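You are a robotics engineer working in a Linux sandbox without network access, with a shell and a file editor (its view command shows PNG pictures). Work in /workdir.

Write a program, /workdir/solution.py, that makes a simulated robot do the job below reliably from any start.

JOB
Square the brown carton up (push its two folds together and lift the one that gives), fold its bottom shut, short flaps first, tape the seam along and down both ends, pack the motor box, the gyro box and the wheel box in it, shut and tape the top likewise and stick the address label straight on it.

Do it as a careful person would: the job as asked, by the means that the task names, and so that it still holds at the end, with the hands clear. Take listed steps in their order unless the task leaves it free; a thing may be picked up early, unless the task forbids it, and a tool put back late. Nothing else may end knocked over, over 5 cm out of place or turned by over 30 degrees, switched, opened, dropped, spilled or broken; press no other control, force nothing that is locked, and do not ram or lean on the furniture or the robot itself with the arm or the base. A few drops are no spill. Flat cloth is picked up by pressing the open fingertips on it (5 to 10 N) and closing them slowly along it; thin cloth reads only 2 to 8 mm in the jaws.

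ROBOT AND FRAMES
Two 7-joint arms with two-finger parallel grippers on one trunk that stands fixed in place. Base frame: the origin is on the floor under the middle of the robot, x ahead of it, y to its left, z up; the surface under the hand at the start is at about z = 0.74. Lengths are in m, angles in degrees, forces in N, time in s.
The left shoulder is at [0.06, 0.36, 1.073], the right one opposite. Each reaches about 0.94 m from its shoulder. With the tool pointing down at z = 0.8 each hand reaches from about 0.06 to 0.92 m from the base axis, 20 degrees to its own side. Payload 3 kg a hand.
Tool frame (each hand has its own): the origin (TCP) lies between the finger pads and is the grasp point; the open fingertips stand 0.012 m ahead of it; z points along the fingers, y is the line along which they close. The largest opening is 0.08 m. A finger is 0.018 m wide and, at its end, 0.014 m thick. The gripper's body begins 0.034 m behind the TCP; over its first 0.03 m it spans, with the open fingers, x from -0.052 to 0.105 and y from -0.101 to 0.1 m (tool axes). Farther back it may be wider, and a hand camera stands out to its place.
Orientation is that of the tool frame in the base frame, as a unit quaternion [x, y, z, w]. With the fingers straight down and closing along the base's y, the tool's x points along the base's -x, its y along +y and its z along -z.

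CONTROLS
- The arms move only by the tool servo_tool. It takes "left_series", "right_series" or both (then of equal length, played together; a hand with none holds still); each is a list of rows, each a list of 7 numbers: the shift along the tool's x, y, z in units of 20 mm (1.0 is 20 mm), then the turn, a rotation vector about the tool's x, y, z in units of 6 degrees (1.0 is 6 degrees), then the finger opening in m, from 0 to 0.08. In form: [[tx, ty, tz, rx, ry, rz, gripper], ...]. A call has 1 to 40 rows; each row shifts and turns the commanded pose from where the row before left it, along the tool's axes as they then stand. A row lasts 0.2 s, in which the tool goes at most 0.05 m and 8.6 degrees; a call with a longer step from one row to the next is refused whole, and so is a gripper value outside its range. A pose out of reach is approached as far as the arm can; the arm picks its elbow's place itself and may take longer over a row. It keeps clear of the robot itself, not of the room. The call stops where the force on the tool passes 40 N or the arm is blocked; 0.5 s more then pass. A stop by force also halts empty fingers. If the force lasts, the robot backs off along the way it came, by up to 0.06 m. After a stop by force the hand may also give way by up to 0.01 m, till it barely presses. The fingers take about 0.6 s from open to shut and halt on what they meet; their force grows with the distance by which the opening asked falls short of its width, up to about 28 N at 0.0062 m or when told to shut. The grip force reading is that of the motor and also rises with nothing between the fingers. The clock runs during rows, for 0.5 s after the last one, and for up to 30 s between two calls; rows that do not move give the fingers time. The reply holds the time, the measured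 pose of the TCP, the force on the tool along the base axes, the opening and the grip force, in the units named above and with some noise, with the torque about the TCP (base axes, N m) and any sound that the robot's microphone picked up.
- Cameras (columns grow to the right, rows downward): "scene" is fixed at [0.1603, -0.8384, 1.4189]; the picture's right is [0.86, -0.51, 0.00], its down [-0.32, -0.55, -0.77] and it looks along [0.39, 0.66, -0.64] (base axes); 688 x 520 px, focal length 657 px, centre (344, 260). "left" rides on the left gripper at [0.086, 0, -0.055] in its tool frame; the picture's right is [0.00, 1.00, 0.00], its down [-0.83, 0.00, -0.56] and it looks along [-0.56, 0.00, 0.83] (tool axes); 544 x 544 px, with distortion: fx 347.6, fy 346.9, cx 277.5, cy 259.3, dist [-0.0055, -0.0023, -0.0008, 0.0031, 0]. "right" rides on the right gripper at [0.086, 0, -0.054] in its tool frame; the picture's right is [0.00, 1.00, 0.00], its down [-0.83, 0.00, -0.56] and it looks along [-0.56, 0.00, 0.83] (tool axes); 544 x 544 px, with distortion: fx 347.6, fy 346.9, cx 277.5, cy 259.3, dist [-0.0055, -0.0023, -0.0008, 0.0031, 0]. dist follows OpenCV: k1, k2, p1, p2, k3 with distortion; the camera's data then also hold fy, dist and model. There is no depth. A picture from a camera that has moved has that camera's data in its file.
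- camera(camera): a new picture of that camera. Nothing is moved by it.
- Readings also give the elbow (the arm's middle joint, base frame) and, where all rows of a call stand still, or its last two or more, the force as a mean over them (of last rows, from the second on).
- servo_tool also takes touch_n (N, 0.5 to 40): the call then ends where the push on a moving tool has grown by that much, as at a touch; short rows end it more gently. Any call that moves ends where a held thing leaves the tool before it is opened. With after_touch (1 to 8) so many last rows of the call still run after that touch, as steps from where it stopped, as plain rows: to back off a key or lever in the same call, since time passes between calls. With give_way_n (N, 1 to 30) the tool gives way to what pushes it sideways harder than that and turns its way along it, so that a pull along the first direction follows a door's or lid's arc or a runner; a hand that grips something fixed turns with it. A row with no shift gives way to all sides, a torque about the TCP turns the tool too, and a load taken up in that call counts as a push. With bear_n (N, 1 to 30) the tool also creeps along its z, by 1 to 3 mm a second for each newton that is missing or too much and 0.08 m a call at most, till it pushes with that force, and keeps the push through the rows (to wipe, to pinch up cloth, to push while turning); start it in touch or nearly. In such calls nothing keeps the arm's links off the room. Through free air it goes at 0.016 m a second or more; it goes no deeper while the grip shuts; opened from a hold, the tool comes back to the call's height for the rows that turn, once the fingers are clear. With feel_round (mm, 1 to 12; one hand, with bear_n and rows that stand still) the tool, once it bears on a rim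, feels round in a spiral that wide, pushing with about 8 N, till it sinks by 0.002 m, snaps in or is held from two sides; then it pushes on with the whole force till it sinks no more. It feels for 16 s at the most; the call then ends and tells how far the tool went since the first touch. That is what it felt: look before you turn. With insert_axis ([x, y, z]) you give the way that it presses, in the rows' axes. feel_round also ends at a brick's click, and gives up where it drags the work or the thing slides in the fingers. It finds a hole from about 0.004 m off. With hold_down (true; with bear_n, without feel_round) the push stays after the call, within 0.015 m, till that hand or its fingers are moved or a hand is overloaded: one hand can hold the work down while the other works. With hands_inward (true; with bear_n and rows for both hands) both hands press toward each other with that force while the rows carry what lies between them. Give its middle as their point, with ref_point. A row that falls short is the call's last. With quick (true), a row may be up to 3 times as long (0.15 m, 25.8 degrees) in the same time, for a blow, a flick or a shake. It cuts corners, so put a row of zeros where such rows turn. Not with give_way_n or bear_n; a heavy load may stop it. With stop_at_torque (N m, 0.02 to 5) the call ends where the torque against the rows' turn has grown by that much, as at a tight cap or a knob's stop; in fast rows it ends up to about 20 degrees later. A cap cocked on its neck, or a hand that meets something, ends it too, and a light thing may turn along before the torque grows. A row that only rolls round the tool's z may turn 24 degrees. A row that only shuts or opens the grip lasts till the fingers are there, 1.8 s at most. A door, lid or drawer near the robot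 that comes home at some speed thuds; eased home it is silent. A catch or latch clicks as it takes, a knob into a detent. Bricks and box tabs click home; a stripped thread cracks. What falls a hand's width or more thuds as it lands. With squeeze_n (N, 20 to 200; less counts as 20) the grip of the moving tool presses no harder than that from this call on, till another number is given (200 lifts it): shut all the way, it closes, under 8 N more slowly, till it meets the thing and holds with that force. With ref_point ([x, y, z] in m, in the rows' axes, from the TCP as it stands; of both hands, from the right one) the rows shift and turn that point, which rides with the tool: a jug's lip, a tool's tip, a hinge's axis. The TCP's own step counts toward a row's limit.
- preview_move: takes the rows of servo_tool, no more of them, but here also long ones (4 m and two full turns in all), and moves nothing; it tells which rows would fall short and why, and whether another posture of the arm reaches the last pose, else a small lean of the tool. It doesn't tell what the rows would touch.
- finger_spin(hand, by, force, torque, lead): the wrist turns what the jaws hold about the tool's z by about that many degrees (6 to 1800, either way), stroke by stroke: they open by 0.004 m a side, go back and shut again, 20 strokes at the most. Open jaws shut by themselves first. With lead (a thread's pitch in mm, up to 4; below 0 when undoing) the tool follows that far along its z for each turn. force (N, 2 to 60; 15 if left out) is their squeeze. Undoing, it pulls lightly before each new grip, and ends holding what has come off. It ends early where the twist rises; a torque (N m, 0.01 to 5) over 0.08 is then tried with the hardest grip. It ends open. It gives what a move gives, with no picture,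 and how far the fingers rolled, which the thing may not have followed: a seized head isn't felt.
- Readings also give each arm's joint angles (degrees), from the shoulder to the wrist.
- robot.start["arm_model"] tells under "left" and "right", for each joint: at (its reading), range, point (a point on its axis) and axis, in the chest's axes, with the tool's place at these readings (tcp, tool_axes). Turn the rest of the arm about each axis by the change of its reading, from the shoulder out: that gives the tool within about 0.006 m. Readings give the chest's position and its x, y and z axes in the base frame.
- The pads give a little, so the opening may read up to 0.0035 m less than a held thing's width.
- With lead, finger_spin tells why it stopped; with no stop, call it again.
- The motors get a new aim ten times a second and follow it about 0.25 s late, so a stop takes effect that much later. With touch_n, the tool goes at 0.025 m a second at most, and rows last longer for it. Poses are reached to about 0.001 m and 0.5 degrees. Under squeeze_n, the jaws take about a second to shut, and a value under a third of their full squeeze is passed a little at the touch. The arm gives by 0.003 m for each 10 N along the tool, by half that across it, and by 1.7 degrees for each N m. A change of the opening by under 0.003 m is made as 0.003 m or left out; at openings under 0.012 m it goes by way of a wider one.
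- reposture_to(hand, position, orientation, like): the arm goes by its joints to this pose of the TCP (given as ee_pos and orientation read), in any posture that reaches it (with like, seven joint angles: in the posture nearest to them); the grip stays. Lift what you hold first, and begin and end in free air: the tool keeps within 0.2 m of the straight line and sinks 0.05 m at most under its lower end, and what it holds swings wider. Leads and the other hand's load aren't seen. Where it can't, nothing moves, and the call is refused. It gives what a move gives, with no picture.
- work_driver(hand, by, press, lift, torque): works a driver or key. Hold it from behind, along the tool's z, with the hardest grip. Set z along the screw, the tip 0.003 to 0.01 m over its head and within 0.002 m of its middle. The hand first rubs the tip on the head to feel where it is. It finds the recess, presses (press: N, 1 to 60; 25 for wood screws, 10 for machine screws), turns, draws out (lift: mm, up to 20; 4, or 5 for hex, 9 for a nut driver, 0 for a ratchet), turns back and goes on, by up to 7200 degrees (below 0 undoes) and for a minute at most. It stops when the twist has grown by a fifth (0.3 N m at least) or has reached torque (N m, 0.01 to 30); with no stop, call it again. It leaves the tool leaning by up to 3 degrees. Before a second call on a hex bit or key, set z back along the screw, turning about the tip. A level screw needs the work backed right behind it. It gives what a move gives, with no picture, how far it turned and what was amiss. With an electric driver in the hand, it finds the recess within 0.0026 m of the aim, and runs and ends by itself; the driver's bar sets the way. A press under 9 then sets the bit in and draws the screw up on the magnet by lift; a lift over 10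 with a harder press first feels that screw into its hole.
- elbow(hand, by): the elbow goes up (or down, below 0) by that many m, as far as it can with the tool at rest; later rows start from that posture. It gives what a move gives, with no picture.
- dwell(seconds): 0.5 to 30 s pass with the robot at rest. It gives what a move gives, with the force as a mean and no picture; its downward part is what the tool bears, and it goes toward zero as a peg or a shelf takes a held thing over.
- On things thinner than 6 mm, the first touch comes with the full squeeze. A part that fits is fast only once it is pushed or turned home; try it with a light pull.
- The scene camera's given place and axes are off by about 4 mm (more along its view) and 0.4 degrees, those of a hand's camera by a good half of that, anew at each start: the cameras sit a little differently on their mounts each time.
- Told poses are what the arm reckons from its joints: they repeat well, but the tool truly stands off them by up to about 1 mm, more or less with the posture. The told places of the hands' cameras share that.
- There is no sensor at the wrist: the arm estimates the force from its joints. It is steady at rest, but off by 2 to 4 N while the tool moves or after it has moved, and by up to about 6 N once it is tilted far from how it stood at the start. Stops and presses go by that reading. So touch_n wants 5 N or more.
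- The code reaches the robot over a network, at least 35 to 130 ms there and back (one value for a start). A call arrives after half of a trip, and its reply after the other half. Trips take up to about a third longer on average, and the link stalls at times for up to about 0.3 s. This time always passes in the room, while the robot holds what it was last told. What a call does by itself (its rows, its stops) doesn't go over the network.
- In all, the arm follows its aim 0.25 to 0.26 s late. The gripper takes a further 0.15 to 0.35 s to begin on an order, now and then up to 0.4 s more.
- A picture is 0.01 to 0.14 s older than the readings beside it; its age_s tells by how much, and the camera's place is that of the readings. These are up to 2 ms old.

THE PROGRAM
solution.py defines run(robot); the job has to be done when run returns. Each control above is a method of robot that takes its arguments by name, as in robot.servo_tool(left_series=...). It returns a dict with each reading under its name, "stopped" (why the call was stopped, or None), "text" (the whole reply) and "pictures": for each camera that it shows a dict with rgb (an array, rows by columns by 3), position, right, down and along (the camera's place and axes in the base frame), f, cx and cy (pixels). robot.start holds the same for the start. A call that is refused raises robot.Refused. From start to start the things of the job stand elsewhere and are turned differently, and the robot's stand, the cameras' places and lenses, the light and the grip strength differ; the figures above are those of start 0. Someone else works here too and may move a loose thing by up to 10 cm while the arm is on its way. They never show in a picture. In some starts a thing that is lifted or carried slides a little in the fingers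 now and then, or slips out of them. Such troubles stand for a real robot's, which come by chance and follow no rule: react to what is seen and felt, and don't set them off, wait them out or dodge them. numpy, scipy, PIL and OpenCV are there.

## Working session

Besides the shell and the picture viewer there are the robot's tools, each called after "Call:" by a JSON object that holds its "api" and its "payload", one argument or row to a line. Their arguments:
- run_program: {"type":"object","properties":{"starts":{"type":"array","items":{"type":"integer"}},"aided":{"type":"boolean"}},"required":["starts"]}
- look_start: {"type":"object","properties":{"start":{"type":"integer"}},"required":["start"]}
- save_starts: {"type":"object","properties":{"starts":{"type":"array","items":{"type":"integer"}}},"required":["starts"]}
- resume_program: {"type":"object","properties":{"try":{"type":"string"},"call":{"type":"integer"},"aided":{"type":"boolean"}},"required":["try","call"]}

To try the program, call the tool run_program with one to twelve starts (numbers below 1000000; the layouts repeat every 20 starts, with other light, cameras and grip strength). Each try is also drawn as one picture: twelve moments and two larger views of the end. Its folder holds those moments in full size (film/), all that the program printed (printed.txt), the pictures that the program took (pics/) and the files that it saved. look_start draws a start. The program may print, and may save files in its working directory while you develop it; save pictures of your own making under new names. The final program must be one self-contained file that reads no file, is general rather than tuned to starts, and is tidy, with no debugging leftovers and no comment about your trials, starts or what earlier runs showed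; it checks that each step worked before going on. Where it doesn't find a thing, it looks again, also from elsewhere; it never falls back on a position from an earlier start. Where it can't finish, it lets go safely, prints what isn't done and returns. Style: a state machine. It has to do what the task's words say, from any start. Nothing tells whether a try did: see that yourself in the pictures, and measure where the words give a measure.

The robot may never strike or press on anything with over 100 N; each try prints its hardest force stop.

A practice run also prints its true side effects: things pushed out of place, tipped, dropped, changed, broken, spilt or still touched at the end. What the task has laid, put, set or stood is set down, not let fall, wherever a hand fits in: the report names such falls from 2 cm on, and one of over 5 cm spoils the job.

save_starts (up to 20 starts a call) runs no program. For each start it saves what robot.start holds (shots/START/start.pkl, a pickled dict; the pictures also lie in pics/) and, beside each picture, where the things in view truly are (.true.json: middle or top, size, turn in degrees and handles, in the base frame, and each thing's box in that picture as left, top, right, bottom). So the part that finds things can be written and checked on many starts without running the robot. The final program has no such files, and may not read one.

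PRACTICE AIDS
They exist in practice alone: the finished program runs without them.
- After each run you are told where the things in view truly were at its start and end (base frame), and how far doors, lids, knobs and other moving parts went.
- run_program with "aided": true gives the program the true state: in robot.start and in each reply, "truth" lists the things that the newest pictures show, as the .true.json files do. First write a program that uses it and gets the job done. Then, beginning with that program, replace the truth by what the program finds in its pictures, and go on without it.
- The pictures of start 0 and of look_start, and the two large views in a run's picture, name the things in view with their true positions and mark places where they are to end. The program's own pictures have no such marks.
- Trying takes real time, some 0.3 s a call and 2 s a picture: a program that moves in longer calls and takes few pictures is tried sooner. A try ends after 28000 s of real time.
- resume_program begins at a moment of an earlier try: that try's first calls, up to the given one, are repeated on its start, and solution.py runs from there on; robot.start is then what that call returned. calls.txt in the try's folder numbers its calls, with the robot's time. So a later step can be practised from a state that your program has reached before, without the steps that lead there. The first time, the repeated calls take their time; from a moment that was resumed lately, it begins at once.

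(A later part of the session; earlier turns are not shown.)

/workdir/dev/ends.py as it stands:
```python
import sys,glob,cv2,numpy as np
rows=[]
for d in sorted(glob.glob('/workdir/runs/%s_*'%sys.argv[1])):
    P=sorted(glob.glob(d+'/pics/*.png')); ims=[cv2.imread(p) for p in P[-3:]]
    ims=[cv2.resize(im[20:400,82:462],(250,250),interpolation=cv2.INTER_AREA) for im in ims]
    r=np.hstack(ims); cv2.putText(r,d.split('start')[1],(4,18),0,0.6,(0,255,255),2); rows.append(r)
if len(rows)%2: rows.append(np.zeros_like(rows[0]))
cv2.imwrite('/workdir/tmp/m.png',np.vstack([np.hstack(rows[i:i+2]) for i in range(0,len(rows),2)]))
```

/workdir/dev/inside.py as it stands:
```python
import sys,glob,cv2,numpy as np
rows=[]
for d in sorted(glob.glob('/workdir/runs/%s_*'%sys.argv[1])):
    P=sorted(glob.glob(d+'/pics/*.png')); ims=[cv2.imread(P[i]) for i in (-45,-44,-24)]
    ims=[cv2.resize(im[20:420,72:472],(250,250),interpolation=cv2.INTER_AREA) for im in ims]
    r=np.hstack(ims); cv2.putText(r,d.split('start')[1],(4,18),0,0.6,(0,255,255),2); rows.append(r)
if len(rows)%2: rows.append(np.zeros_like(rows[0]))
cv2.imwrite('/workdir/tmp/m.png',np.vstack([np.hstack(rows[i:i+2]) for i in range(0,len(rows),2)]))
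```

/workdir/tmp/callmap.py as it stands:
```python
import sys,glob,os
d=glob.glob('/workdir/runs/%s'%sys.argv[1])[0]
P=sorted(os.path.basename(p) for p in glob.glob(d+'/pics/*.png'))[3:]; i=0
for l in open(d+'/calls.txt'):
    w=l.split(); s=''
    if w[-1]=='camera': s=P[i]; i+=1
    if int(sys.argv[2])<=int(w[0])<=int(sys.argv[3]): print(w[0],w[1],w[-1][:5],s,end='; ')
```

Call:
{"api": "run_program", "payload": {
  "starts": [380,381,382,383,384,385,386,387,388,389]
}}

```text
start 380: the program ran to its end; ended at 1022 s after 481 calls; force stops 0; side effects: none; picture: runs/179_start380/film.png
truly, at the start (base frame, m): brown carton middle [0.479, -0.247, 0.742], turned -110.0 degrees; motor box middle [0.318, -0.075, 0.758], turned 129.0 degrees; brown carton inside top [0.443, -0.234, 0.811], turned -110.0 degrees; gyro box middle [0.344, 0.023, 0.753], turned 149.0 degrees; wheel box middle [0.497, -0.043, 0.755], turned 80.0 degrees; address label middle [0.575, -0.051, 0.815], turned -88.0 degrees; brown carton back bottom flap middle [0.358, -0.347, 0.75], turned to 0.0 degrees (shut 90.0, open 0.0); brown carton back wall middle [0.433, -0.374, 0.75], turned to 178.0 degrees (shut 90.0, open 0.0); label feeder middle [0.613, -0.049, 0.777], turned -88.0 degrees; brown carton right bottom flap middle [0.352, -0.374, 0.744], turned to -0.0 degrees (shut 90.0, open 0.0); brown carton right wall middle [0.423, -0.4, 0.744], turned to 2.0 degrees (shut 90.0, open 0.0); brown carton back top flap middle [0.507, -0.401, 0.75], turned to 0.0 degrees (shut 90.0, open 0.0); brown carton front bottom flap middle [0.405, -0.22, 0.742], turned to 0.0 degrees (shut 90.0, open 0.0); brown carton right top flap middle [0.494, -0.426, 0.744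], turned to -0.0 degrees (shut 90.0, open 0.0); brown carton left bottom flap middle [0.418, -0.195, 0.748], turned to 0.0 degrees (shut 90.0, open 0.0); brown carton left wall middle [0.488, -0.221, 0.748], turned to 2.0 degrees (shut 90.0, open 0.0)
truly, at the end (base frame, m): brown carton middle [0.452, -0.209, 0.786], turned 30.0 degrees; address label middle [0.47, -0.242, 0.833], turned -60.0 degrees; red tape gun middle [0.538, -0.531, 0.769], turned -3.0 degrees; brown carton left top flap middle [0.434, -0.299, 0.827], turned to 89.8 degrees (shut 90.0, open 0.0); brown carton back top flap middle [0.507, -0.298, 0.831], turned to 89.9 degrees (shut 90.0, open 0.0); brown carton left wall middle [0.404, -0.317, 0.786], turned to 88.5 degrees (shut 90.0, open 0.0); brown carton back wall middle [0.524, -0.328, 0.786], turned to 91.5 degrees (shut 90.0, open 0.0); new propeller middle [0.449, -0.71, 0.765], turned 0.0 degrees; brown carton front top flap middle [0.469, -0.239, 0.831], turned to 90.2 degrees (shut 90.0, open 0.0); brown carton right top flap middle [0.543, -0.238, 0.827], turned to 89.8 degrees (shut 90.0, open 0.0); brown carton right wall middle [0.572, -0.221, 0.786], turned to 88.5 degrees (shut 90.0, open 0.0); thick washer middle [0.354, -0.802, 0.751], turned 90.0 degrees
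truly, parts that move: brown carton back bottom flap turns from 90 (shut) to 0 (open) degrees: 0 at the start, -1.5 to 90.4 on the way, 90 at the end; brown carton back wall turns from 90 (shut) to 0 (open) degrees: 178 at the start, 45.9 to 178 on the way, 91.5 at the end; brown carton right bottom flap turns from 90 (shut) to 0 (open) degrees: -0 at the start, -0 to 154.8 on the way, 89.7 at the end; brown carton right wall turns from 90 (shut) to 0 (open) degrees: 2 at the start, 2 to 134.1 on the way, 88.5 at the end; brown carton back top flap turns from 90 (shut) to 0 (open) degrees: 0 at the start, -83.9 to 90.4 on the way, 89.9 at the end; brown carton front bottom flap turns from 90 (shut) to 0 (open) degrees: 0 at the start, 0 to 90.4 on the way, 90 at the end; brown carton right top flap turns from 90 (shut) to 0 (open) degrees: -0 at the start, -0 to 102.3 on the way, 89.8 at the end; brown carton left bottom flap turns from 90 (shut) to 0 (open) degrees: 0 at the start, 0 to 154.8 on the way, 89.7 at the end
The job is done.

start 381: the program ran to its end; ended at 969 s after 460 calls; force stops 0; side effects: none; picture: runs/179_start381/film.png
truly, at the start (base frame, m): brown carton middle [0.47, -0.267, 0.742], turned -1.0 degrees; motor box middle [0.328, -0.058, 0.758], turned 0.0 degrees; brown carton inside top [0.469, -0.306, 0.811], turned -1.0 degrees; gyro box middle [0.294, 0.057, 0.753], turned -123.0 degrees; wheel box middle [0.472, -0.012, 0.755], turned -122.0 degrees; address label middle [0.593, -0.069, 0.815], turned -91.0 degrees; label feeder middle [0.631, -0.069, 0.777], turned -91.0 degrees; brown carton left bottom flap middle [0.441, -0.342, 0.748], turned to 0.0 degrees (shut 90.0, open 0.0); red tape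 gun middle [0.541, -0.554, 0.769], turned 10.0 degrees; brown carton front bottom flap middle [0.468, -0.346, 0.742], turned to 0.0 degrees (shut 90.0, open 0.0); brown carton back top flap middle [0.606, -0.19, 0.75], turned to 0.0 degrees (shut 90.0, open 0.0); brown carton left wall middle [0.442, -0.267, 0.748], turned to 2.0 degrees (shut 90.0, open 0.0); brown carton back bottom flap middle [0.603, -0.349, 0.75], turned to 0.0 degrees (shut 90.0, open 0.0); carton leaflet middle [0.832, -0.253, 0.873], turned -90.0 degrees; brown carton front top flap middle [0.471, -0.188, 0.742], turned to 0.0 degrees (shut 90.0, open 0.0); brown carton right bottom flap middle [0.631, -0.345, 0.744], turned to -0.0 degrees (shut 90.0, open 0.0)
truly, at the end (base frame, m): brown carton middle [0.465, -0.208, 0.786], turned 28.0 degrees; address label middle [0.485, -0.242, 0.833], turned -61.0 degrees; brown carton left top flap middle [0.445, -0.297, 0.827], turned to 89.9 degrees (shut 90.0, open 0.0); red tape gun middle [0.542, -0.549, 0.769], turned 10.0 degrees; brown carton back top flap middle [0.518, -0.298, 0.831], turned to 89.9 degrees (shut 90.0, open 0.0); brown carton left wall middle [0.415, -0.315, 0.786], turned to 88.6 degrees (shut 90.0, open 0.0); brown carton back wall middle [0.534, -0.329, 0.786], turned to 91.4 degrees (shut 90.0, open 0.0); new propeller middle [0.449, -0.71, 0.765], turned 0.0 degrees; brown carton front top flap middle [0.482, -0.238, 0.831], turned to 90.2 degrees (shut 90.0, open 0.0); brown carton right top flap middle [0.555, -0.239, 0.827], turned to 89.9 degrees (shut 90.0, open 0.0); yellow video lead middle [0.63, 0.375, 0.743]; thick washer middle [0.354, -0.802, 0.751], turned 90.0 degrees; brown carton right wall middle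 [0.585, -0.222, 0.786], turned to 88.6 degrees (shut 90.0, open 0.0)
truly, parts that move: brown carton left bottom flap turns from 90 (shut) to 0 (open) degrees: 0 at the start, 0 to 155.4 on the way, 89.7 at the end; brown carton front bottom flap turns from 90 (shut) to 0 (open) degrees: 0 at the start, 0 to 90.5 on the way, 90 at the end; brown carton back top flap turns from 90 (shut) to 0 (open) degrees: 0 at the start, -84.7 to 90.4 on the way, 89.9 at the end; brown carton left wall turns from 90 (shut) to 0 (open) degrees: 2 at the start, 2 to 134.1 on the way, 88.6 at the end; brown carton back bottom flap turns from 90 (shut) to 0 (open) degrees: 0 at the start, -1.5 to 90.4 on the way, 90 at the end; brown carton front top flap turns from 90 (shut) to 0 (open) degrees: 0 at the start, -84.2 to 90.4 on the way, 90.2 at the end; brown carton right bottom flap turns from 90 (shut) to 0 (open) degrees: -0 at the start, -0 to 154.5 on the way, 89.7 at the end; brown carton left top flap turns from 90 (shut) to 0 (open) degrees: 0 at the start, 0 to 99.5 on the way, 89.9 at the end
The job is done.

start 382: the program ran to its end; ended at 991 s after 442 calls; force stops 0; side effects: none; picture: runs/179_start382/film.png
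truly, at the start (base frame, m): brown carton middle [0.539, -0.096, 0.742], turned -80.0 degrees; motor box middle [0.446, 0.088, 0.758], turned 33.0 degrees; brown carton inside top [0.501, -0.103, 0.811], turned -80.0 degrees; gyro box middle [0.455, 0.21, 0.753], turned 88.0 degrees; wheel box middle [0.644, 0.141, 0.755], turned 132.0 degrees; address label middle [0.699, 0.009, 0.815], turned -102.0 degrees; brown carton back wall middle [0.563, -0.229, 0.75], turned to 178.0 degrees (shut 90.0, open 0.0); brown carton back bottom flap middle [0.486, -0.243, 0.75], turned to 0.0 degrees (shut 90.0, open 0.0); brown carton left wall middle [0.534, -0.069, 0.748], turned to 2.0 degrees (shut 90.0, open 0.0); brown carton right wall middle [0.568, -0.256, 0.744], turned to 2.0 degrees (shut 90.0, open 0.0); brown carton front bottom flap middle [0.461, -0.11, 0.742], turned to 0.0 degrees (shut 90.0, open 0.0); brown carton left bottom flap middle [0.46, -0.083, 0.748], turned to 0.0 degrees (shut 90.0, open 0.0); brown carton right bottom flap middle [0.494, -0.27, 0.744], turned to -0.0 degrees (shut 90.0, open 0.0); brown carton back top flap middle [0.641, -0.214, 0.75], turned to 0.0 degrees (shut 90.0, open 0.0); brown carton front top flap middle [0.617, -0.082, 0.742], turned to 0.0 degrees (shut 90.0, open 0.0); brown carton left top flap middle [0.608, -0.055, 0.748], turned to 0.0 degrees (shut 90.0, open 0.0)
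truly, at the end (base frame, m): brown carton middle [0.468, -0.072, 0.786], turned 16.0 degrees; address label middle [0.48, -0.106, 0.833], turned -73.0 degrees; new propeller middle [0.549, -0.56, 0.765], turned 0.0 degrees; thick washer middle [0.454, -0.652, 0.751], turned 90.0 degrees; knurled nut middle [0.454, -0.704, 0.753], turned 90.0 degrees; red tape gun middle [0.575, -0.387, 0.769], turned 18.0 degrees; spinner cone middle [0.454, -0.764, 0.771], turned 90.0 degrees; brown carton front top flap middle [0.478, -0.105, 0.831], turned to 90.2 degrees (shut 90.0, open 0.0); brown carton back top flap middle [0.501, -0.171, 0.831], turned to 89.9 degrees (shut 90.0, open 0.0); brown carton back wall middle [0.511, -0.204, 0.786], turned to 91.5 degrees (shut 90.0, open 0.0); brown carton left top flap middle [0.429, -0.155, 0.827], turned to 89.9 degrees (shut 90.0, open 0.0)
truly, parts that move: brown carton back wall turns from 90 (shut) to 0 (open) degrees: 178 at the start, 46.3 to 178 on the way, 91.5 at the end; brown carton back bottom flap turns from 90 (shut) to 0 (open) degrees: 0 at the start, -1.5 to 90.4 on the way, 90 at the end; brown carton left wall turns from 90 (shut) to 0 (open) degrees: 2 at the start, 2 to 133.7 on the way, 88.5 at the end; brown carton right wall turns from 90 (shut) to 0 (open) degrees: 2 at the start, 2 to 133.7 on the way, 88.5 at the end; brown carton front bottom flap turns from 90 (shut) to 0 (open) degrees: 0 at the start, 0 to 90.5 on the way, 90 at the end; brown carton left bottom flap turns from 90 (shut) to 0 (open) degrees: 0 at the start, 0 to 156 on the way, 89.7 at the end; brown carton right bottom flap turns from 90 (shut) to 0 (open) degrees: -0 at the start, -0 to 152.7 on the way, 89.7 at the end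; brown carton back top flap turns from 90 (shut) to 0 (open) degrees: 0 at the start, -82.8 to 90.4 on the way, 89.9 at the end
The job is done.

start 383: the program ran to its end; ended at 1050 s after 487 calls; force stops 1, the hardest at 40 N; side effects: none; picture: runs/179_start383/film.png
truly, at the start (base frame, m): brown carton middle [0.412, -0.197, 0.742], turned -111.0 degrees; motor box middle [0.349, -0.014, 0.758], turned 5.0 degrees; brown carton inside top [0.376, -0.184, 0.811], turned -111.0 degrees; gyro box middle [0.351, 0.104, 0.753], turned -38.0 degrees; wheel box middle [0.46, 0.068, 0.755], turned 69.0 degrees; address label middle [0.558, -0.007, 0.815], turned -116.0 degrees; brown carton back top flap middle [0.438, -0.352, 0.75], turned to 0.0 degrees (shut 90.0, open 0.0); brown carton right top flap middle [0.425, -0.376, 0.744], turned to -0.0 degrees (shut 90.0, open 0.0); brown carton back wall middle [0.364, -0.324, 0.75], turned to 178.0 degrees (shut 90.0, open 0.0); brown carton front top flap middle [0.486, -0.225, 0.742], turned to 0.0 degrees (shut 90.0, open 0.0); brown carton left top flap middle [0.492, -0.198, 0.748], turned to 0.0 degrees (shut 90.0, open 0.0); brown carton right wall middle [0.354, -0.35, 0.744], turned to 2.0 degrees (shut 90.0, open 0.0); label feeder middle [0.592, -0.024, 0.777], turned -116.0 degrees; brown carton left wall middle [0.422, -0.172, 0.748], turned to 2.0 degrees (shut 90.0, open 0.0); red tape gun middle [0.437, -0.499, 0.769], turned -7.0 degrees; brown carton back bottom flap middle [0.29, -0.295, 0.75], turned to 0.0 degrees (shut 90.0, open 0.0)
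truly, at the end (base frame, m): brown carton middle [0.434, -0.128, 0.786], turned 28.0 degrees; address label middle [0.452, -0.159, 0.833], turned -62.0 degrees; red tape gun middle [0.43, -0.496, 0.769], turned -7.0 degrees; new propeller middle [0.449, -0.66, 0.765], turned 0.0 degrees; brown carton back top flap middle [0.486, -0.218, 0.831], turned to 89.9 degrees (shut 90.0, open 0.0); brown carton left top flap middle [0.412, -0.217, 0.827], turned to 89.8 degrees (shut 90.0, open 0.0); brown carton back wall middle [0.502, -0.249, 0.786], turned to 91.5 degrees (shut 90.0, open 0.0); thick washer middle [0.354, -0.752, 0.751], turned 90.0 degrees; brown carton left wall middle [0.382, -0.233, 0.786], turned to 88.5 degrees (shut 90.0, open 0.0); yellow video lead middle [0.63, 0.425, 0.743]; label feeder middle [0.592, -0.023, 0.777], turned -116.0 degrees; brown carton front top flap middle [0.45, -0.158, 0.831], turned to 90.2 degrees (shut 90.0, open 0.0); knurled nut middle [0.354, -0.804, 0.753], turned 90.0 degrees; brown carton right top flap middle [0.523, -0.16, 0.827], turned to 89.9 degrees (shut 90.0, open 0.0)
truly, parts that move: brown carton back top flap turns from 90 (shut) to 0 (open) degrees: 0 at the start, -84.7 to 90.4 on the way, 89.9 at the end; brown carton right top flap turns from 90 (shut) to 0 (open) degrees: -0 at the start, -0 to 101.9 on the way, 89.9 at the end; brown carton back wall turns from 90 (shut) to 0 (open) degrees: 178 at the start, 46 to 178 on the way, 91.5 at the end; brown carton front top flap turns from 90 (shut) to 0 (open) degrees: 0 at the start, -82.7 to 90.4 on the way, 90.2 at the end; brown carton left top flap turns from 90 (shut) to 0 (open) degrees: 0 at the start, 0 to 100.6 on the way, 89.8 at the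 end; brown carton right wall turns from 90 (shut) to 0 (open) degrees: 2 at the start, 2 to 134 on the way, 88.5 at the end; brown carton left wall turns from 90 (shut) to 0 (open) degrees: 2 at the start, 2 to 134 on the way, 88.5 at the end; brown carton back bottom flap turns from 90 (shut) to 0 (open) degrees: 0 at the start, -1.6 to 90.4 on the way, 90 at the end
The job is done.

start 384: the program ran to its end; ended at 993 s after 458 calls; force stops 1, the hardest at 43 N; side effects: none; picture: runs/179_start384/film.png
truly, at the start (base frame, m): brown carton middle [0.567, -0.225, 0.742], turned 3.0 degrees; motor box middle [0.533, 0.113, 0.758], turned 100.0 degrees; brown carton inside top [0.569, -0.263, 0.811], turned 3.0 degrees; gyro box middle [0.774, 0.15, 0.753], turned 80.0 degrees; wheel box middle [0.549, -0.043, 0.755], turned -82.0 degrees; address label middle [0.743, 0.023, 0.815], turned -113.0 degrees; brown carton left bottom flap middle [0.543, -0.301, 0.748], turned to 0.0 degrees (shut 90.0, open 0.0); brown carton front bottom flap middle [0.571, -0.304, 0.742], turned to 0.0 degrees (shut 90.0, open 0.0); brown carton left wall middle [0.539, -0.226, 0.748], turned to 2.0 degrees (shut 90.0, open 0.0); red tape gun middle [0.668, -0.449, 0.769], turned 16.0 degrees; brown carton left top flap middle [0.535, -0.151, 0.748], turned to 0.0 degrees (shut 90.0, open 0.0); brown carton back bottom flap middle [0.706, -0.297, 0.75], turned to 0.0 degrees (shut 90.0, open 0.0); brown carton front top flap middle [0.563, -0.146, 0.742], turned to 0.0 degrees (shut 90.0, open 0.0); new propeller middle [0.599, -0.61, 0.765], turned 0.0 degrees; brown carton back wall middle [0.702, -0.218, 0.75], turned to 178.0 degrees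 (shut 90.0, open 0.0); brown carton back top flap middle [0.697, -0.139, 0.75], turned to 0.0 degrees (shut 90.0, open 0.0)
truly, at the end (base frame, m): brown carton middle [0.535, -0.101, 0.786], turned 14.0 degrees; address label middle [0.543, -0.137, 0.833], turned -76.0 degrees; new propeller middle [0.599, -0.61, 0.765], turned 0.0 degrees; thick washer middle [0.504, -0.702, 0.751], turned 90.0 degrees; red tape gun middle [0.661, -0.449, 0.769], turned 16.0 degrees; knurled nut middle [0.504, -0.754, 0.753], turned 90.0 degrees; brown carton back top flap middle [0.563, -0.201, 0.831], turned to 89.9 degrees (shut 90.0, open 0.0); brown carton left top flap middle [0.492, -0.182, 0.827], turned to 89.8 degrees (shut 90.0, open 0.0); brown carton back wall middle [0.571, -0.235, 0.786], turned to 91.4 degrees (shut 90.0, open 0.0); spinner cone middle [0.504, -0.814, 0.771], turned 90.0 degrees; brown carton left wall middle [0.459, -0.191, 0.786], turned to 88.6 degrees (shut 90.0, open 0.0)
truly, parts that move: brown carton left bottom flap turns from 90 (shut) to 0 (open) degrees: 0 at the start, 0 to 157.4 on the way, 89.7 at the end; brown carton front bottom flap turns from 90 (shut) to 0 (open) degrees: 0 at the start, -1.1 to 90.5 on the way, 90 at the end; brown carton left wall turns from 90 (shut) to 0 (open) degrees: 2 at the start, 2 to 134.1 on the way, 88.6 at the end; brown carton left top flap turns from 90 (shut) to 0 (open) degrees: 0 at the start, 0 to 99.6 on the way, 89.8 at the end; brown carton back bottom flap turns from 90 (shut) to 0 (open) degrees: 0 at the start, -1.6 to 90.4 on the way, 90 at the end; brown carton front top flap turns from 90 (shut) to 0 (open) degrees: 0 at the start, -84.5 to 90.4 on the way, 90.2 at the end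; brown carton back wall turns from 90 (shut) to 0 (open) degrees: 178 at the start, 45.9 to 178 on the way, 91.4 at the end; brown carton back top flap turns from 90 (shut) to 0 (open) degrees: 0 at the start, -85.2 to 90.4 on the way, 89.9 at the end
fold_short_flaps: a move was stopped in row 20 (left hand): the force on the tool passed its limit at 43 N
The job is done.

start 385: the program ran to its end; ended at 975 s after 455 calls; force stops 0; side effects: none; picture: runs/179_start385/film.png
truly, at the start (base frame, m): brown carton middle [0.524, -0.072, 0.742], turned -90.0 degrees; motor box middle [0.421, 0.07, 0.758], turned 76.0 degrees; brown carton inside top [0.485, -0.072, 0.811], turned -90.0 degrees; gyro box middle [0.385, 0.201, 0.753], turned 51.0 degrees; wheel box middle [0.554, 0.21, 0.755], turned -134.0 degrees; address label middle [0.647, 0.13, 0.815], turned -90.0 degrees; brown carton back wall middle [0.524, -0.207, 0.75], turned to 178.0 degrees (shut 90.0, open 0.0); brown carton back bottom flap middle [0.445, -0.207, 0.75], turned to 0.0 degrees (shut 90.0, open 0.0); brown carton back top flap middle [0.603, -0.207, 0.75], turned to 0.0 degrees (shut 90.0, open 0.0); brown carton left wall middle [0.524, -0.045, 0.748], turned to 2.0 degrees (shut 90.0, open 0.0); brown carton front bottom flap middle [0.445, -0.072, 0.742], turned to 0.0 degrees (shut 90.0, open 0.0); brown carton front top flap middle [0.603, -0.072, 0.742], turned to 0.0 degrees (shut 90.0, open 0.0); brown carton left bottom flap middle [0.449, -0.045, 0.748], turned to 0.0 degrees (shut 90.0, open 0.0); brown carton left top flap middle [0.599, -0.045, 0.748], turned to 0.0 degrees (shut 90.0, open 0.0); red tape gun middle [0.553, -0.426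, 0.769], turned 2.0 degrees; label feeder middle [0.685, 0.13, 0.777], turned -90.0 degrees
truly, at the end (base frame, m): brown carton middle [0.484, -0.086, 0.786], turned 20.0 degrees; address label middle [0.497, -0.12, 0.833], turned -69.0 degrees; new propeller middle [0.549, -0.56, 0.765], turned 0.0 degrees; thick washer middle [0.454, -0.652, 0.751], turned 90.0 degrees; red tape gun middle [0.553, -0.423, 0.769], turned 3.0 degrees; knurled nut middle [0.454, -0.704, 0.753], turned 90.0 degrees; spinner cone middle [0.454, -0.764, 0.771], turned 90.0 degrees; label feeder middle [0.685, 0.13, 0.777], turned -90.0 degrees; brown carton back top flap middle [0.523, -0.182, 0.831], turned to 89.9 degrees (shut 90.0, open 0.0); brown carton left top flap middle [0.451, -0.171, 0.827], turned to 89.9 degrees (shut 90.0, open 0.0); brown carton back wall middle [0.535, -0.215, 0.786], turned to 91.5 degrees (shut 90.0, open 0.0); brown carton front top flap middle [0.496, -0.118, 0.831], turned to 90.2 degrees (shut 90.0, open 0.0); brown carton left wall middle [0.419, -0.184, 0.786], turned to 88.5 degrees (shut 90.0, open 0.0)
truly, parts that move: brown carton back wall turns from 90 (shut) to 0 (open) degrees: 178 at the start, 46.8 to 178 on the way, 91.5 at the end; brown carton back bottom flap turns from 90 (shut) to 0 (open) degrees: 0 at the start, -1.6 to 90.4 on the way, 90 at the end; brown carton back top flap turns from 90 (shut) to 0 (open) degrees: 0 at the start, -85.4 to 90.4 on the way, 89.9 at the end; brown carton left wall turns from 90 (shut) to 0 (open) degrees: 2 at the start, 2 to 133.2 on the way, 88.5 at the end; brown carton front bottom flap turns from 90 (shut) to 0 (open) degrees: 0 at the start, 0 to 90.5 on the way, 90 at the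 end; brown carton front top flap turns from 90 (shut) to 0 (open) degrees: 0 at the start, -85 to 90.4 on the way, 90.2 at the end; brown carton left bottom flap turns from 90 (shut) to 0 (open) degrees: 0 at the start, 0 to 155.6 on the way, 89.7 at the end; brown carton left top flap turns from 90 (shut) to 0 (open) degrees: 0 at the start, 0 to 100.5 on the way, 89.9 at the end
The job is done.

start 386: the program ran to its end; ended at 1039 s after 482 calls; force stops 0; side effects: none; picture: runs/179_start386/film.png
truly, at the start (base frame, m): brown carton middle [0.498, -0.112, 0.742], turned -95.0 degrees; motor box middle [0.377, 0.095, 0.758], turned -157.0 degrees; brown carton inside top [0.46, -0.108, 0.811], turned -95.0 degrees; gyro box middle [0.496, 0.084, 0.753], turned 31.0 degrees; wheel box middle [0.512, 0.195, 0.755], turned -133.0 degrees; address label middle [0.63, 0.109, 0.815], turned -59.0 degrees; brown carton back top flap middle [0.564, -0.253, 0.75], turned to 0.0 degrees (shut 90.0, open 0.0); brown carton right top flap middle [0.558, -0.28, 0.744], turned to -0.0 degrees (shut 90.0, open 0.0); brown carton back wall middle [0.486, -0.246, 0.75], turned to 178.0 degrees (shut 90.0, open 0.0); brown carton front top flap middle [0.577, -0.119, 0.742], turned to 0.0 degrees (shut 90.0, open 0.0); brown carton left top flap middle [0.576, -0.091, 0.748], turned to 0.0 degrees (shut 90.0, open 0.0); brown carton right wall middle [0.483, -0.274, 0.744], turned to 2.0 degrees (shut 90.0, open 0.0); carton leaflet middle [0.874, -0.14, 0.873], turned -90.0 degrees; red tape gun middle [0.59, -0.449, 0.769], turned -9.0 degrees; label feeder middle [0.663, 0.128, 0.777], turned -59.0 degrees; brown carton left wall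 middle [0.501, -0.084, 0.748], turned to 2.0 degrees (shut 90.0, open 0.0)
truly, at the end (base frame, m): brown carton middle [0.498, -0.104, 0.786], turned 17.0 degrees; address label middle [0.509, -0.138, 0.833], turned -71.0 degrees; new propeller middle [0.499, -0.56, 0.765], turned 0.0 degrees; thick washer middle [0.404, -0.652, 0.751], turned 90.0 degrees; red tape gun middle [0.583, -0.446, 0.769], turned -8.0 degrees; knurled nut middle [0.404, -0.704, 0.753], turned 90.0 degrees; label feeder middle [0.663, 0.128, 0.777], turned -59.0 degrees; spinner cone middle [0.404, -0.764, 0.771], turned 90.0 degrees; brown carton back top flap middle [0.531, -0.202, 0.831], turned to 89.9 degrees (shut 90.0, open 0.0); brown carton left top flap middle [0.46, -0.187, 0.827], turned to 89.8 degrees (shut 90.0, open 0.0); brown carton back wall middle [0.542, -0.235, 0.786], turned to 91.3 degrees (shut 90.0, open 0.0); brown carton left wall middle [0.427, -0.198, 0.786], turned to 88.7 degrees (shut 90.0, open 0.0)
truly, parts that move: brown carton back top flap turns from 90 (shut) to 0 (open) degrees: 0 at the start, -83.6 to 90.4 on the way, 89.9 at the end; brown carton right top flap turns from 90 (shut) to 0 (open) degrees: -0 at the start, -0 to 100.2 on the way, 89.8 at the end; brown carton back wall turns from 90 (shut) to 0 (open) degrees: 178 at the start, 46.5 to 178 on the way, 91.3 at the end; brown carton front top flap turns from 90 (shut) to 0 (open) degrees: 0 at the start, -83.7 to 90.4 on the way, 90.2 at the end; brown carton left top flap turns from 90 (shut) to 0 (open) degrees: 0 at the start, 0 to 100 on the way, 89.8 at the end; brown carton right wall turns from 90 (shut) to 0 (open) degrees: 2 at the start, 2 to 133.5 on the way, 88.7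 at the end; brown carton left wall turns from 90 (shut) to 0 (open) degrees: 2 at the start, 2 to 133.5 on the way, 88.7 at the end; brown carton back bottom flap turns from 90 (shut) to 0 (open) degrees: 0 at the start, -1.6 to 90.5 on the way, 90 at the end
The job is done.

start 387: the program ran to its end; ended at 931 s after 430 calls; force stops 0; side effects: none; picture: runs/179_start387/film.png
truly, at the start (base frame, m): motor box middle [0.399, 0.09, 0.758], turned -112.0 degrees; brown carton inside top [0.456, -0.182, 0.811], turned -34.0 degrees; gyro box middle [0.395, 0.19, 0.753], turned -49.0 degrees; wheel box middle [0.516, 0.189, 0.755], turned 9.0 degrees; address label middle [0.607, 0.17, 0.815], turned -90.0 degrees; label feeder middle [0.645, 0.17, 0.777], turned -90.0 degrees; brown carton back bottom flap middle [0.546, -0.29, 0.75], turned to 0.0 degrees (shut 90.0, open 0.0); red tape gun middle [0.508, -0.439, 0.769], turned 9.0 degrees; brown carton right bottom flap middle [0.571, -0.302, 0.744], turned to -0.0 degrees (shut 90.0, open 0.0); brown carton back wall middle [0.59, -0.224, 0.75], turned to 178.0 degrees (shut 90.0, open 0.0); brown carton front bottom flap middle [0.434, -0.216, 0.742], turned to 0.0 degrees (shut 90.0, open 0.0); brown carton left bottom flap middle [0.413, -0.197, 0.748], turned to 0.0 degrees (shut 90.0, open 0.0); brown carton back top flap middle [0.633, -0.158, 0.75], turned to 0.0 degrees (shut 90.0, open 0.0); brown carton left wall middle [0.454, -0.134, 0.748], turned to 2.0 degrees (shut 90.0, open 0.0); brown carton front top flap middle [0.521, -0.084, 0.742], turned to 0.0 degrees (shut 90.0, open 0.0); new propeller middle [0.499, -0.56, 0.765], turned 0.0 degrees
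truly, at the end (base frame, m): brown carton middle [0.495, -0.081, 0.786], turned 21.0 degrees; address label middle [0.51, -0.114, 0.833], turned -68.0 degrees; new propeller middle [0.499, -0.56, 0.765], turned 0.0 degrees; red tape gun middle [0.506, -0.435, 0.769], turned 10.0 degrees; thick washer middle [0.404, -0.652, 0.751], turned 90.0 degrees; label feeder middle [0.645, 0.17, 0.777], turned -90.0 degrees; knurled nut middle [0.404, -0.704, 0.753], turned 90.0 degrees; spinner cone middle [0.404, -0.764, 0.771], turned 90.0 degrees; brown carton back top flap middle [0.536, -0.177, 0.831], turned to 89.9 degrees (shut 90.0, open 0.0); brown carton left top flap middle [0.463, -0.167, 0.827], turned to 89.9 degrees (shut 90.0, open 0.0); brown carton front top flap middle [0.507, -0.113, 0.831], turned to 90.2 degrees (shut 90.0, open 0.0); brown carton back wall middle [0.548, -0.209, 0.786], turned to 91.6 degrees (shut 90.0, open 0.0); brown carton left wall middle [0.431, -0.18, 0.786], turned to 88.4 degrees (shut 90.0, open 0.0)
truly, parts that move: brown carton back bottom flap turns from 90 (shut) to 0 (open) degrees: 0 at the start, -1.6 to 90.4 on the way, 90 at the end; brown carton right bottom flap turns from 90 (shut) to 0 (open) degrees: -0 at the start, -0 to 154.7 on the way, 89.7 at the end; brown carton back wall turns from 90 (shut) to 0 (open) degrees: 178 at the start, 45.6 to 178 on the way, 91.6 at the end; brown carton front bottom flap turns from 90 (shut) to 0 (open) degrees: 0 at the start, 0 to 90.4 on the way, 90 at the end; brown carton left bottom flap turns from 90 (shut) to 0 (open) degrees: 0 at the start, 0 to 155 on the way, 89.7 at the end; brown carton back top flap turns from 90 (shut) to 0 (open) degrees: 0 at the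 start, -84.7 to 90.4 on the way, 89.9 at the end; brown carton left wall turns from 90 (shut) to 0 (open) degrees: 2 at the start, 2 to 134.4 on the way, 88.4 at the end; brown carton front top flap turns from 90 (shut) to 0 (open) degrees: 0 at the start, -84.7 to 90.4 on the way, 90.2 at the end
The job is done.

start 388: the program ran to its end; ended at 991 s after 450 calls; force stops 0; side effects: none; picture: runs/179_start388/film.png
truly, at the start (base frame, m): brown carton middle [0.568, -0.171, 0.742], turned -94.0 degrees; motor box middle [0.57, -0.021, 0.758], turned -176.0 degrees; brown carton inside top [0.529, -0.168, 0.811], turned -94.0 degrees; gyro box middle [0.449, 0.086, 0.753], turned -58.0 degrees; wheel box middle [0.548, 0.073, 0.755], turned 148.0 degrees; address label middle [0.68, 0.056, 0.815], turned -82.0 degrees; brown carton back wall middle [0.557, -0.305, 0.75], turned to 178.0 degrees (shut 90.0, open 0.0); brown carton back bottom flap middle [0.478, -0.299, 0.75], turned to 0.0 degrees (shut 90.0, open 0.0); brown carton right wall middle [0.555, -0.333, 0.744], turned to 2.0 degrees (shut 90.0, open 0.0); brown carton right bottom flap middle [0.48, -0.327, 0.744], turned to -0.0 degrees (shut 90.0, open 0.0); brown carton back top flap middle [0.636, -0.312, 0.75], turned to 0.0 degrees (shut 90.0, open 0.0); brown carton right top flap middle [0.63, -0.339, 0.744], turned to -0.0 degrees (shut 90.0, open 0.0); red tape gun middle [0.586, -0.509, 0.769], turned 13.0 degrees; brown carton front bottom flap middle [0.489, -0.165, 0.742], turned to 0.0 degrees (shut 90.0, open 0.0); label feeder middle [0.717, 0.061, 0.777], turned -82.0 degrees; brown carton left wall middle [0.57, -0.143, 0.748], turned to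 2.0 degrees (shut 90.0, open 0.0)
truly, at the end (base frame, m): brown carton middle [0.528, -0.153, 0.786], turned 11.0 degrees; address label middle [0.536, -0.191, 0.833], turned -78.0 degrees; red tape gun middle [0.591, -0.508, 0.769], turned 14.0 degrees; new propeller middle [0.549, -0.66, 0.765], turned 0.0 degrees; brown carton back top flap middle [0.55, -0.255, 0.831], turned to 89.9 degrees (shut 90.0, open 0.0); brown carton left top flap middle [0.481, -0.232, 0.827], turned to 89.8 degrees (shut 90.0, open 0.0); brown carton back wall middle [0.557, -0.289, 0.786], turned to 91.4 degrees (shut 90.0, open 0.0); thick washer middle [0.454, -0.752, 0.751], turned 90.0 degrees; brown carton left wall middle [0.447, -0.239, 0.786], turned to 88.6 degrees (shut 90.0, open 0.0); brown carton front top flap middle [0.534, -0.187, 0.831], turned to 90.2 degrees (shut 90.0, open 0.0); brown carton right top flap middle [0.604, -0.21, 0.827], turned to 89.8 degrees (shut 90.0, open 0.0); knurled nut middle [0.454, -0.804, 0.753], turned 90.0 degrees
truly, parts that move: brown carton back wall turns from 90 (shut) to 0 (open) degrees: 178 at the start, 46.1 to 178 on the way, 91.4 at the end; brown carton back bottom flap turns from 90 (shut) to 0 (open) degrees: 0 at the start, -1.6 to 90.4 on the way, 90 at the end; brown carton right wall turns from 90 (shut) to 0 (open) degrees: 2 at the start, 2 to 133.9 on the way, 88.6 at the end; brown carton right bottom flap turns from 90 (shut) to 0 (open) degrees: -0 at the start, -0 to 153.5 on the way, 89.7 at the end; brown carton back top flap turns from 90 (shut) to 0 (open) degrees: 0 at the start, -83.9 to 90.4 on the way, 89.9 at the end; brown carton right top flap turns from 90 (shut) to 0 (open) degrees: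 -0 at the start, -0 to 102.1 on the way, 89.8 at the end; brown carton front bottom flap turns from 90 (shut) to 0 (open) degrees: 0 at the start, 0 to 90.5 on the way, 90 at the end; brown carton left wall turns from 90 (shut) to 0 (open) degrees: 2 at the start, 2 to 133.9 on the way, 88.6 at the end
The job is done.

start 389: the program ran to its end; ended at 970 s after 460 calls; force stops 0; side effects: none; picture: runs/179_start389/film.png
truly, at the start (base frame, m): brown carton middle [0.391, -0.061, 0.742], turned -82.0 degrees; motor box middle [0.33, 0.179, 0.758], turned -30.0 degrees; brown carton inside top [0.353, -0.067, 0.811], turned -82.0 degrees; gyro box middle [0.378, 0.26, 0.753], turned 171.0 degrees; wheel box middle [0.455, 0.127, 0.755], turned 27.0 degrees; address label middle [0.579, 0.188, 0.815], turned -115.0 degrees; brown carton back top flap middle [0.487, -0.185, 0.75], turned to 0.0 degrees (shut 90.0, open 0.0); red tape gun middle [0.54, -0.335, 0.769], turned 1.0 degrees; brown carton back wall middle [0.409, -0.195, 0.75], turned to 178.0 degrees (shut 90.0, open 0.0); label feeder middle [0.613, 0.172, 0.777], turned -115.0 degrees; brown carton front top flap middle [0.469, -0.051, 0.742], turned to 0.0 degrees (shut 90.0, open 0.0); brown carton left top flap middle [0.462, -0.024, 0.748], turned to 0.0 degrees (shut 90.0, open 0.0); brown carton back bottom flap middle [0.33, -0.206, 0.75], turned to 0.0 degrees (shut 90.0, open 0.0); carton leaflet middle [0.809, -0.067, 0.873], turned -90.0 degrees; brown carton left wall middle [0.387, -0.034, 0.748], turned to 2.0 degrees (shut 90.0, open 0.0); brown carton front bottom flap middle [0.312, -0.072, 0.742], turned to 0.0 degrees (shut 90.0, open 0.0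)
truly, at the end (base frame, m): brown carton middle [0.447, 0.004, 0.786], turned 27.0 degrees; address label middle [0.464, -0.028, 0.833], turned -63.0 degrees; new propeller middle [0.449, -0.51, 0.765], turned 0.0 degrees; thick washer middle [0.354, -0.602, 0.751], turned 90.0 degrees; label feeder middle [0.613, 0.172, 0.777], turned -115.0 degrees; knurled nut middle [0.354, -0.654, 0.753], turned 90.0 degrees; brown carton front top flap middle [0.463, -0.027, 0.831], turned to 90.2 degrees (shut 90.0, open 0.0); spinner cone middle [0.354, -0.714, 0.771], turned 90.0 degrees; brown carton right top flap middle [0.536, -0.03, 0.827], turned to 89.9 degrees (shut 90.0, open 0.0); red tape gun middle [0.551, -0.333, 0.769], turned 2.0 degrees; brown carton right wall middle [0.566, -0.014, 0.786], turned to 88.5 degrees (shut 90.0, open 0.0); brown carton left top flap middle [0.424, -0.085, 0.827], turned to 89.9 degrees (shut 90.0, open 0.0); brown carton back top flap middle [0.497, -0.088, 0.831], turned to 89.8 degrees (shut 90.0, open 0.0); broken propeller middle [0.671, -0.673, 0.745], turned -82.0 degrees
truly, parts that move: brown carton back top flap turns from 90 (shut) to 0 (open) degrees: 0 at the start, -85.1 to 90.4 on the way, 89.8 at the end; brown carton back wall turns from 90 (shut) to 0 (open) degrees: 178 at the start, 46.6 to 178 on the way, 91.5 at the end; brown carton front top flap turns from 90 (shut) to 0 (open) degrees: 0 at the start, -84.6 to 90.4 on the way, 90.2 at the end; brown carton left top flap turns from 90 (shut) to 0 (open) degrees: 0 at the start, 0 to 102.2 on the way, 89.9 at the end; brown carton back bottom flap turns from 90 (shut) to 0 (open) degrees: 0 at the start, -1.6 to 90.4 on the way, 90 at the end;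 brown carton left wall turns from 90 (shut) to 0 (open) degrees: 2 at the start, 2 to 133.4 on the way, 88.5 at the end; brown carton front bottom flap turns from 90 (shut) to 0 (open) degrees: 0 at the start, 0 to 90.5 on the way, 90 at the end; brown carton left bottom flap turns from 90 (shut) to 0 (open) degrees: 0 at the start, 0 to 155.4 on the way, 89.7 at the end
fold_long_flaps: the robot refused: it found no way there; nothing moved
The job is done.
```

```bash
cd /workdir; python3 dev/ends.py 179; cp tmp/m.png tmp/ends179.png; python3 dev/inside.py 179; cp tmp/m.png tmp/inside179.png; for s in 380 381 382 383 384 385 386 387 388 389; do echo -n "$s:$(ls runs/179_start$s/pics/*.png | wc -l) "; done; echo; python3 tmp/callmap.py 179_start384 95 150
```

```text
380:87 381:83 382:79 383:87 384:81 385:81 386:87 387:77 388:81 389:83 
95 200.7 servo ; 96 201.8 servo ; 97 203.0 servo ; 98 204.0 servo ; 99 208.1 servo ; 100 209.2 dwell ; 101 209.2 camer 127_left.png; 102 210.3 dwell ; 103 210.4 camer 129_right.png; 104 215.7 servo ; 105 216.9 repos ; 106 219.8 repos ; 107 223.7 servo ; 108 224.9 servo ; 109 229.4 servo ; 110 234.2 servo ; 111 235.5 servo ; 112 237.9 servo ; 113 238.9 dwell ; 114 239.0 camer 142_left.png; 115 240.1 dwell ; 116 240.1 camer 144_right.png; 117 245.4 servo ; 118 247.7 repos ; 119 250.5 repos ; 120 254.9 servo ; 121 256.0 servo ; 122 262.0 servo ; 123 268.6 dwell ; 124 271.1 servo ; 125 272.3 servo ; 126 275.6 servo ; 127 280.2 servo ; 128 281.3 dwell ; 129 281.3 camer 160_left.png; 130 282.4 dwell ; 131 282.4 camer 162_right.png; 132 287.9 servo ; 133 290.3 repos ; 134 294.6 servo ; 135 296.2 servo ; 136 299.5 servo ; 137 301.8 servo ; 138 306.3 dwell ; 139 309.0 servo ; 140 311.2 servo ; 141 312.3 dwell ; 142 312.3 camer 175_left.png; 143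 313.4 dwell ; 144 313.4 camer 177_right.png; 145 318.9 servo ; 146 322.6 servo ; 147 325.6 servo ; 148 328.9 servo ; 149 333.1 servo ; 150 334.1 dwell ; 
```

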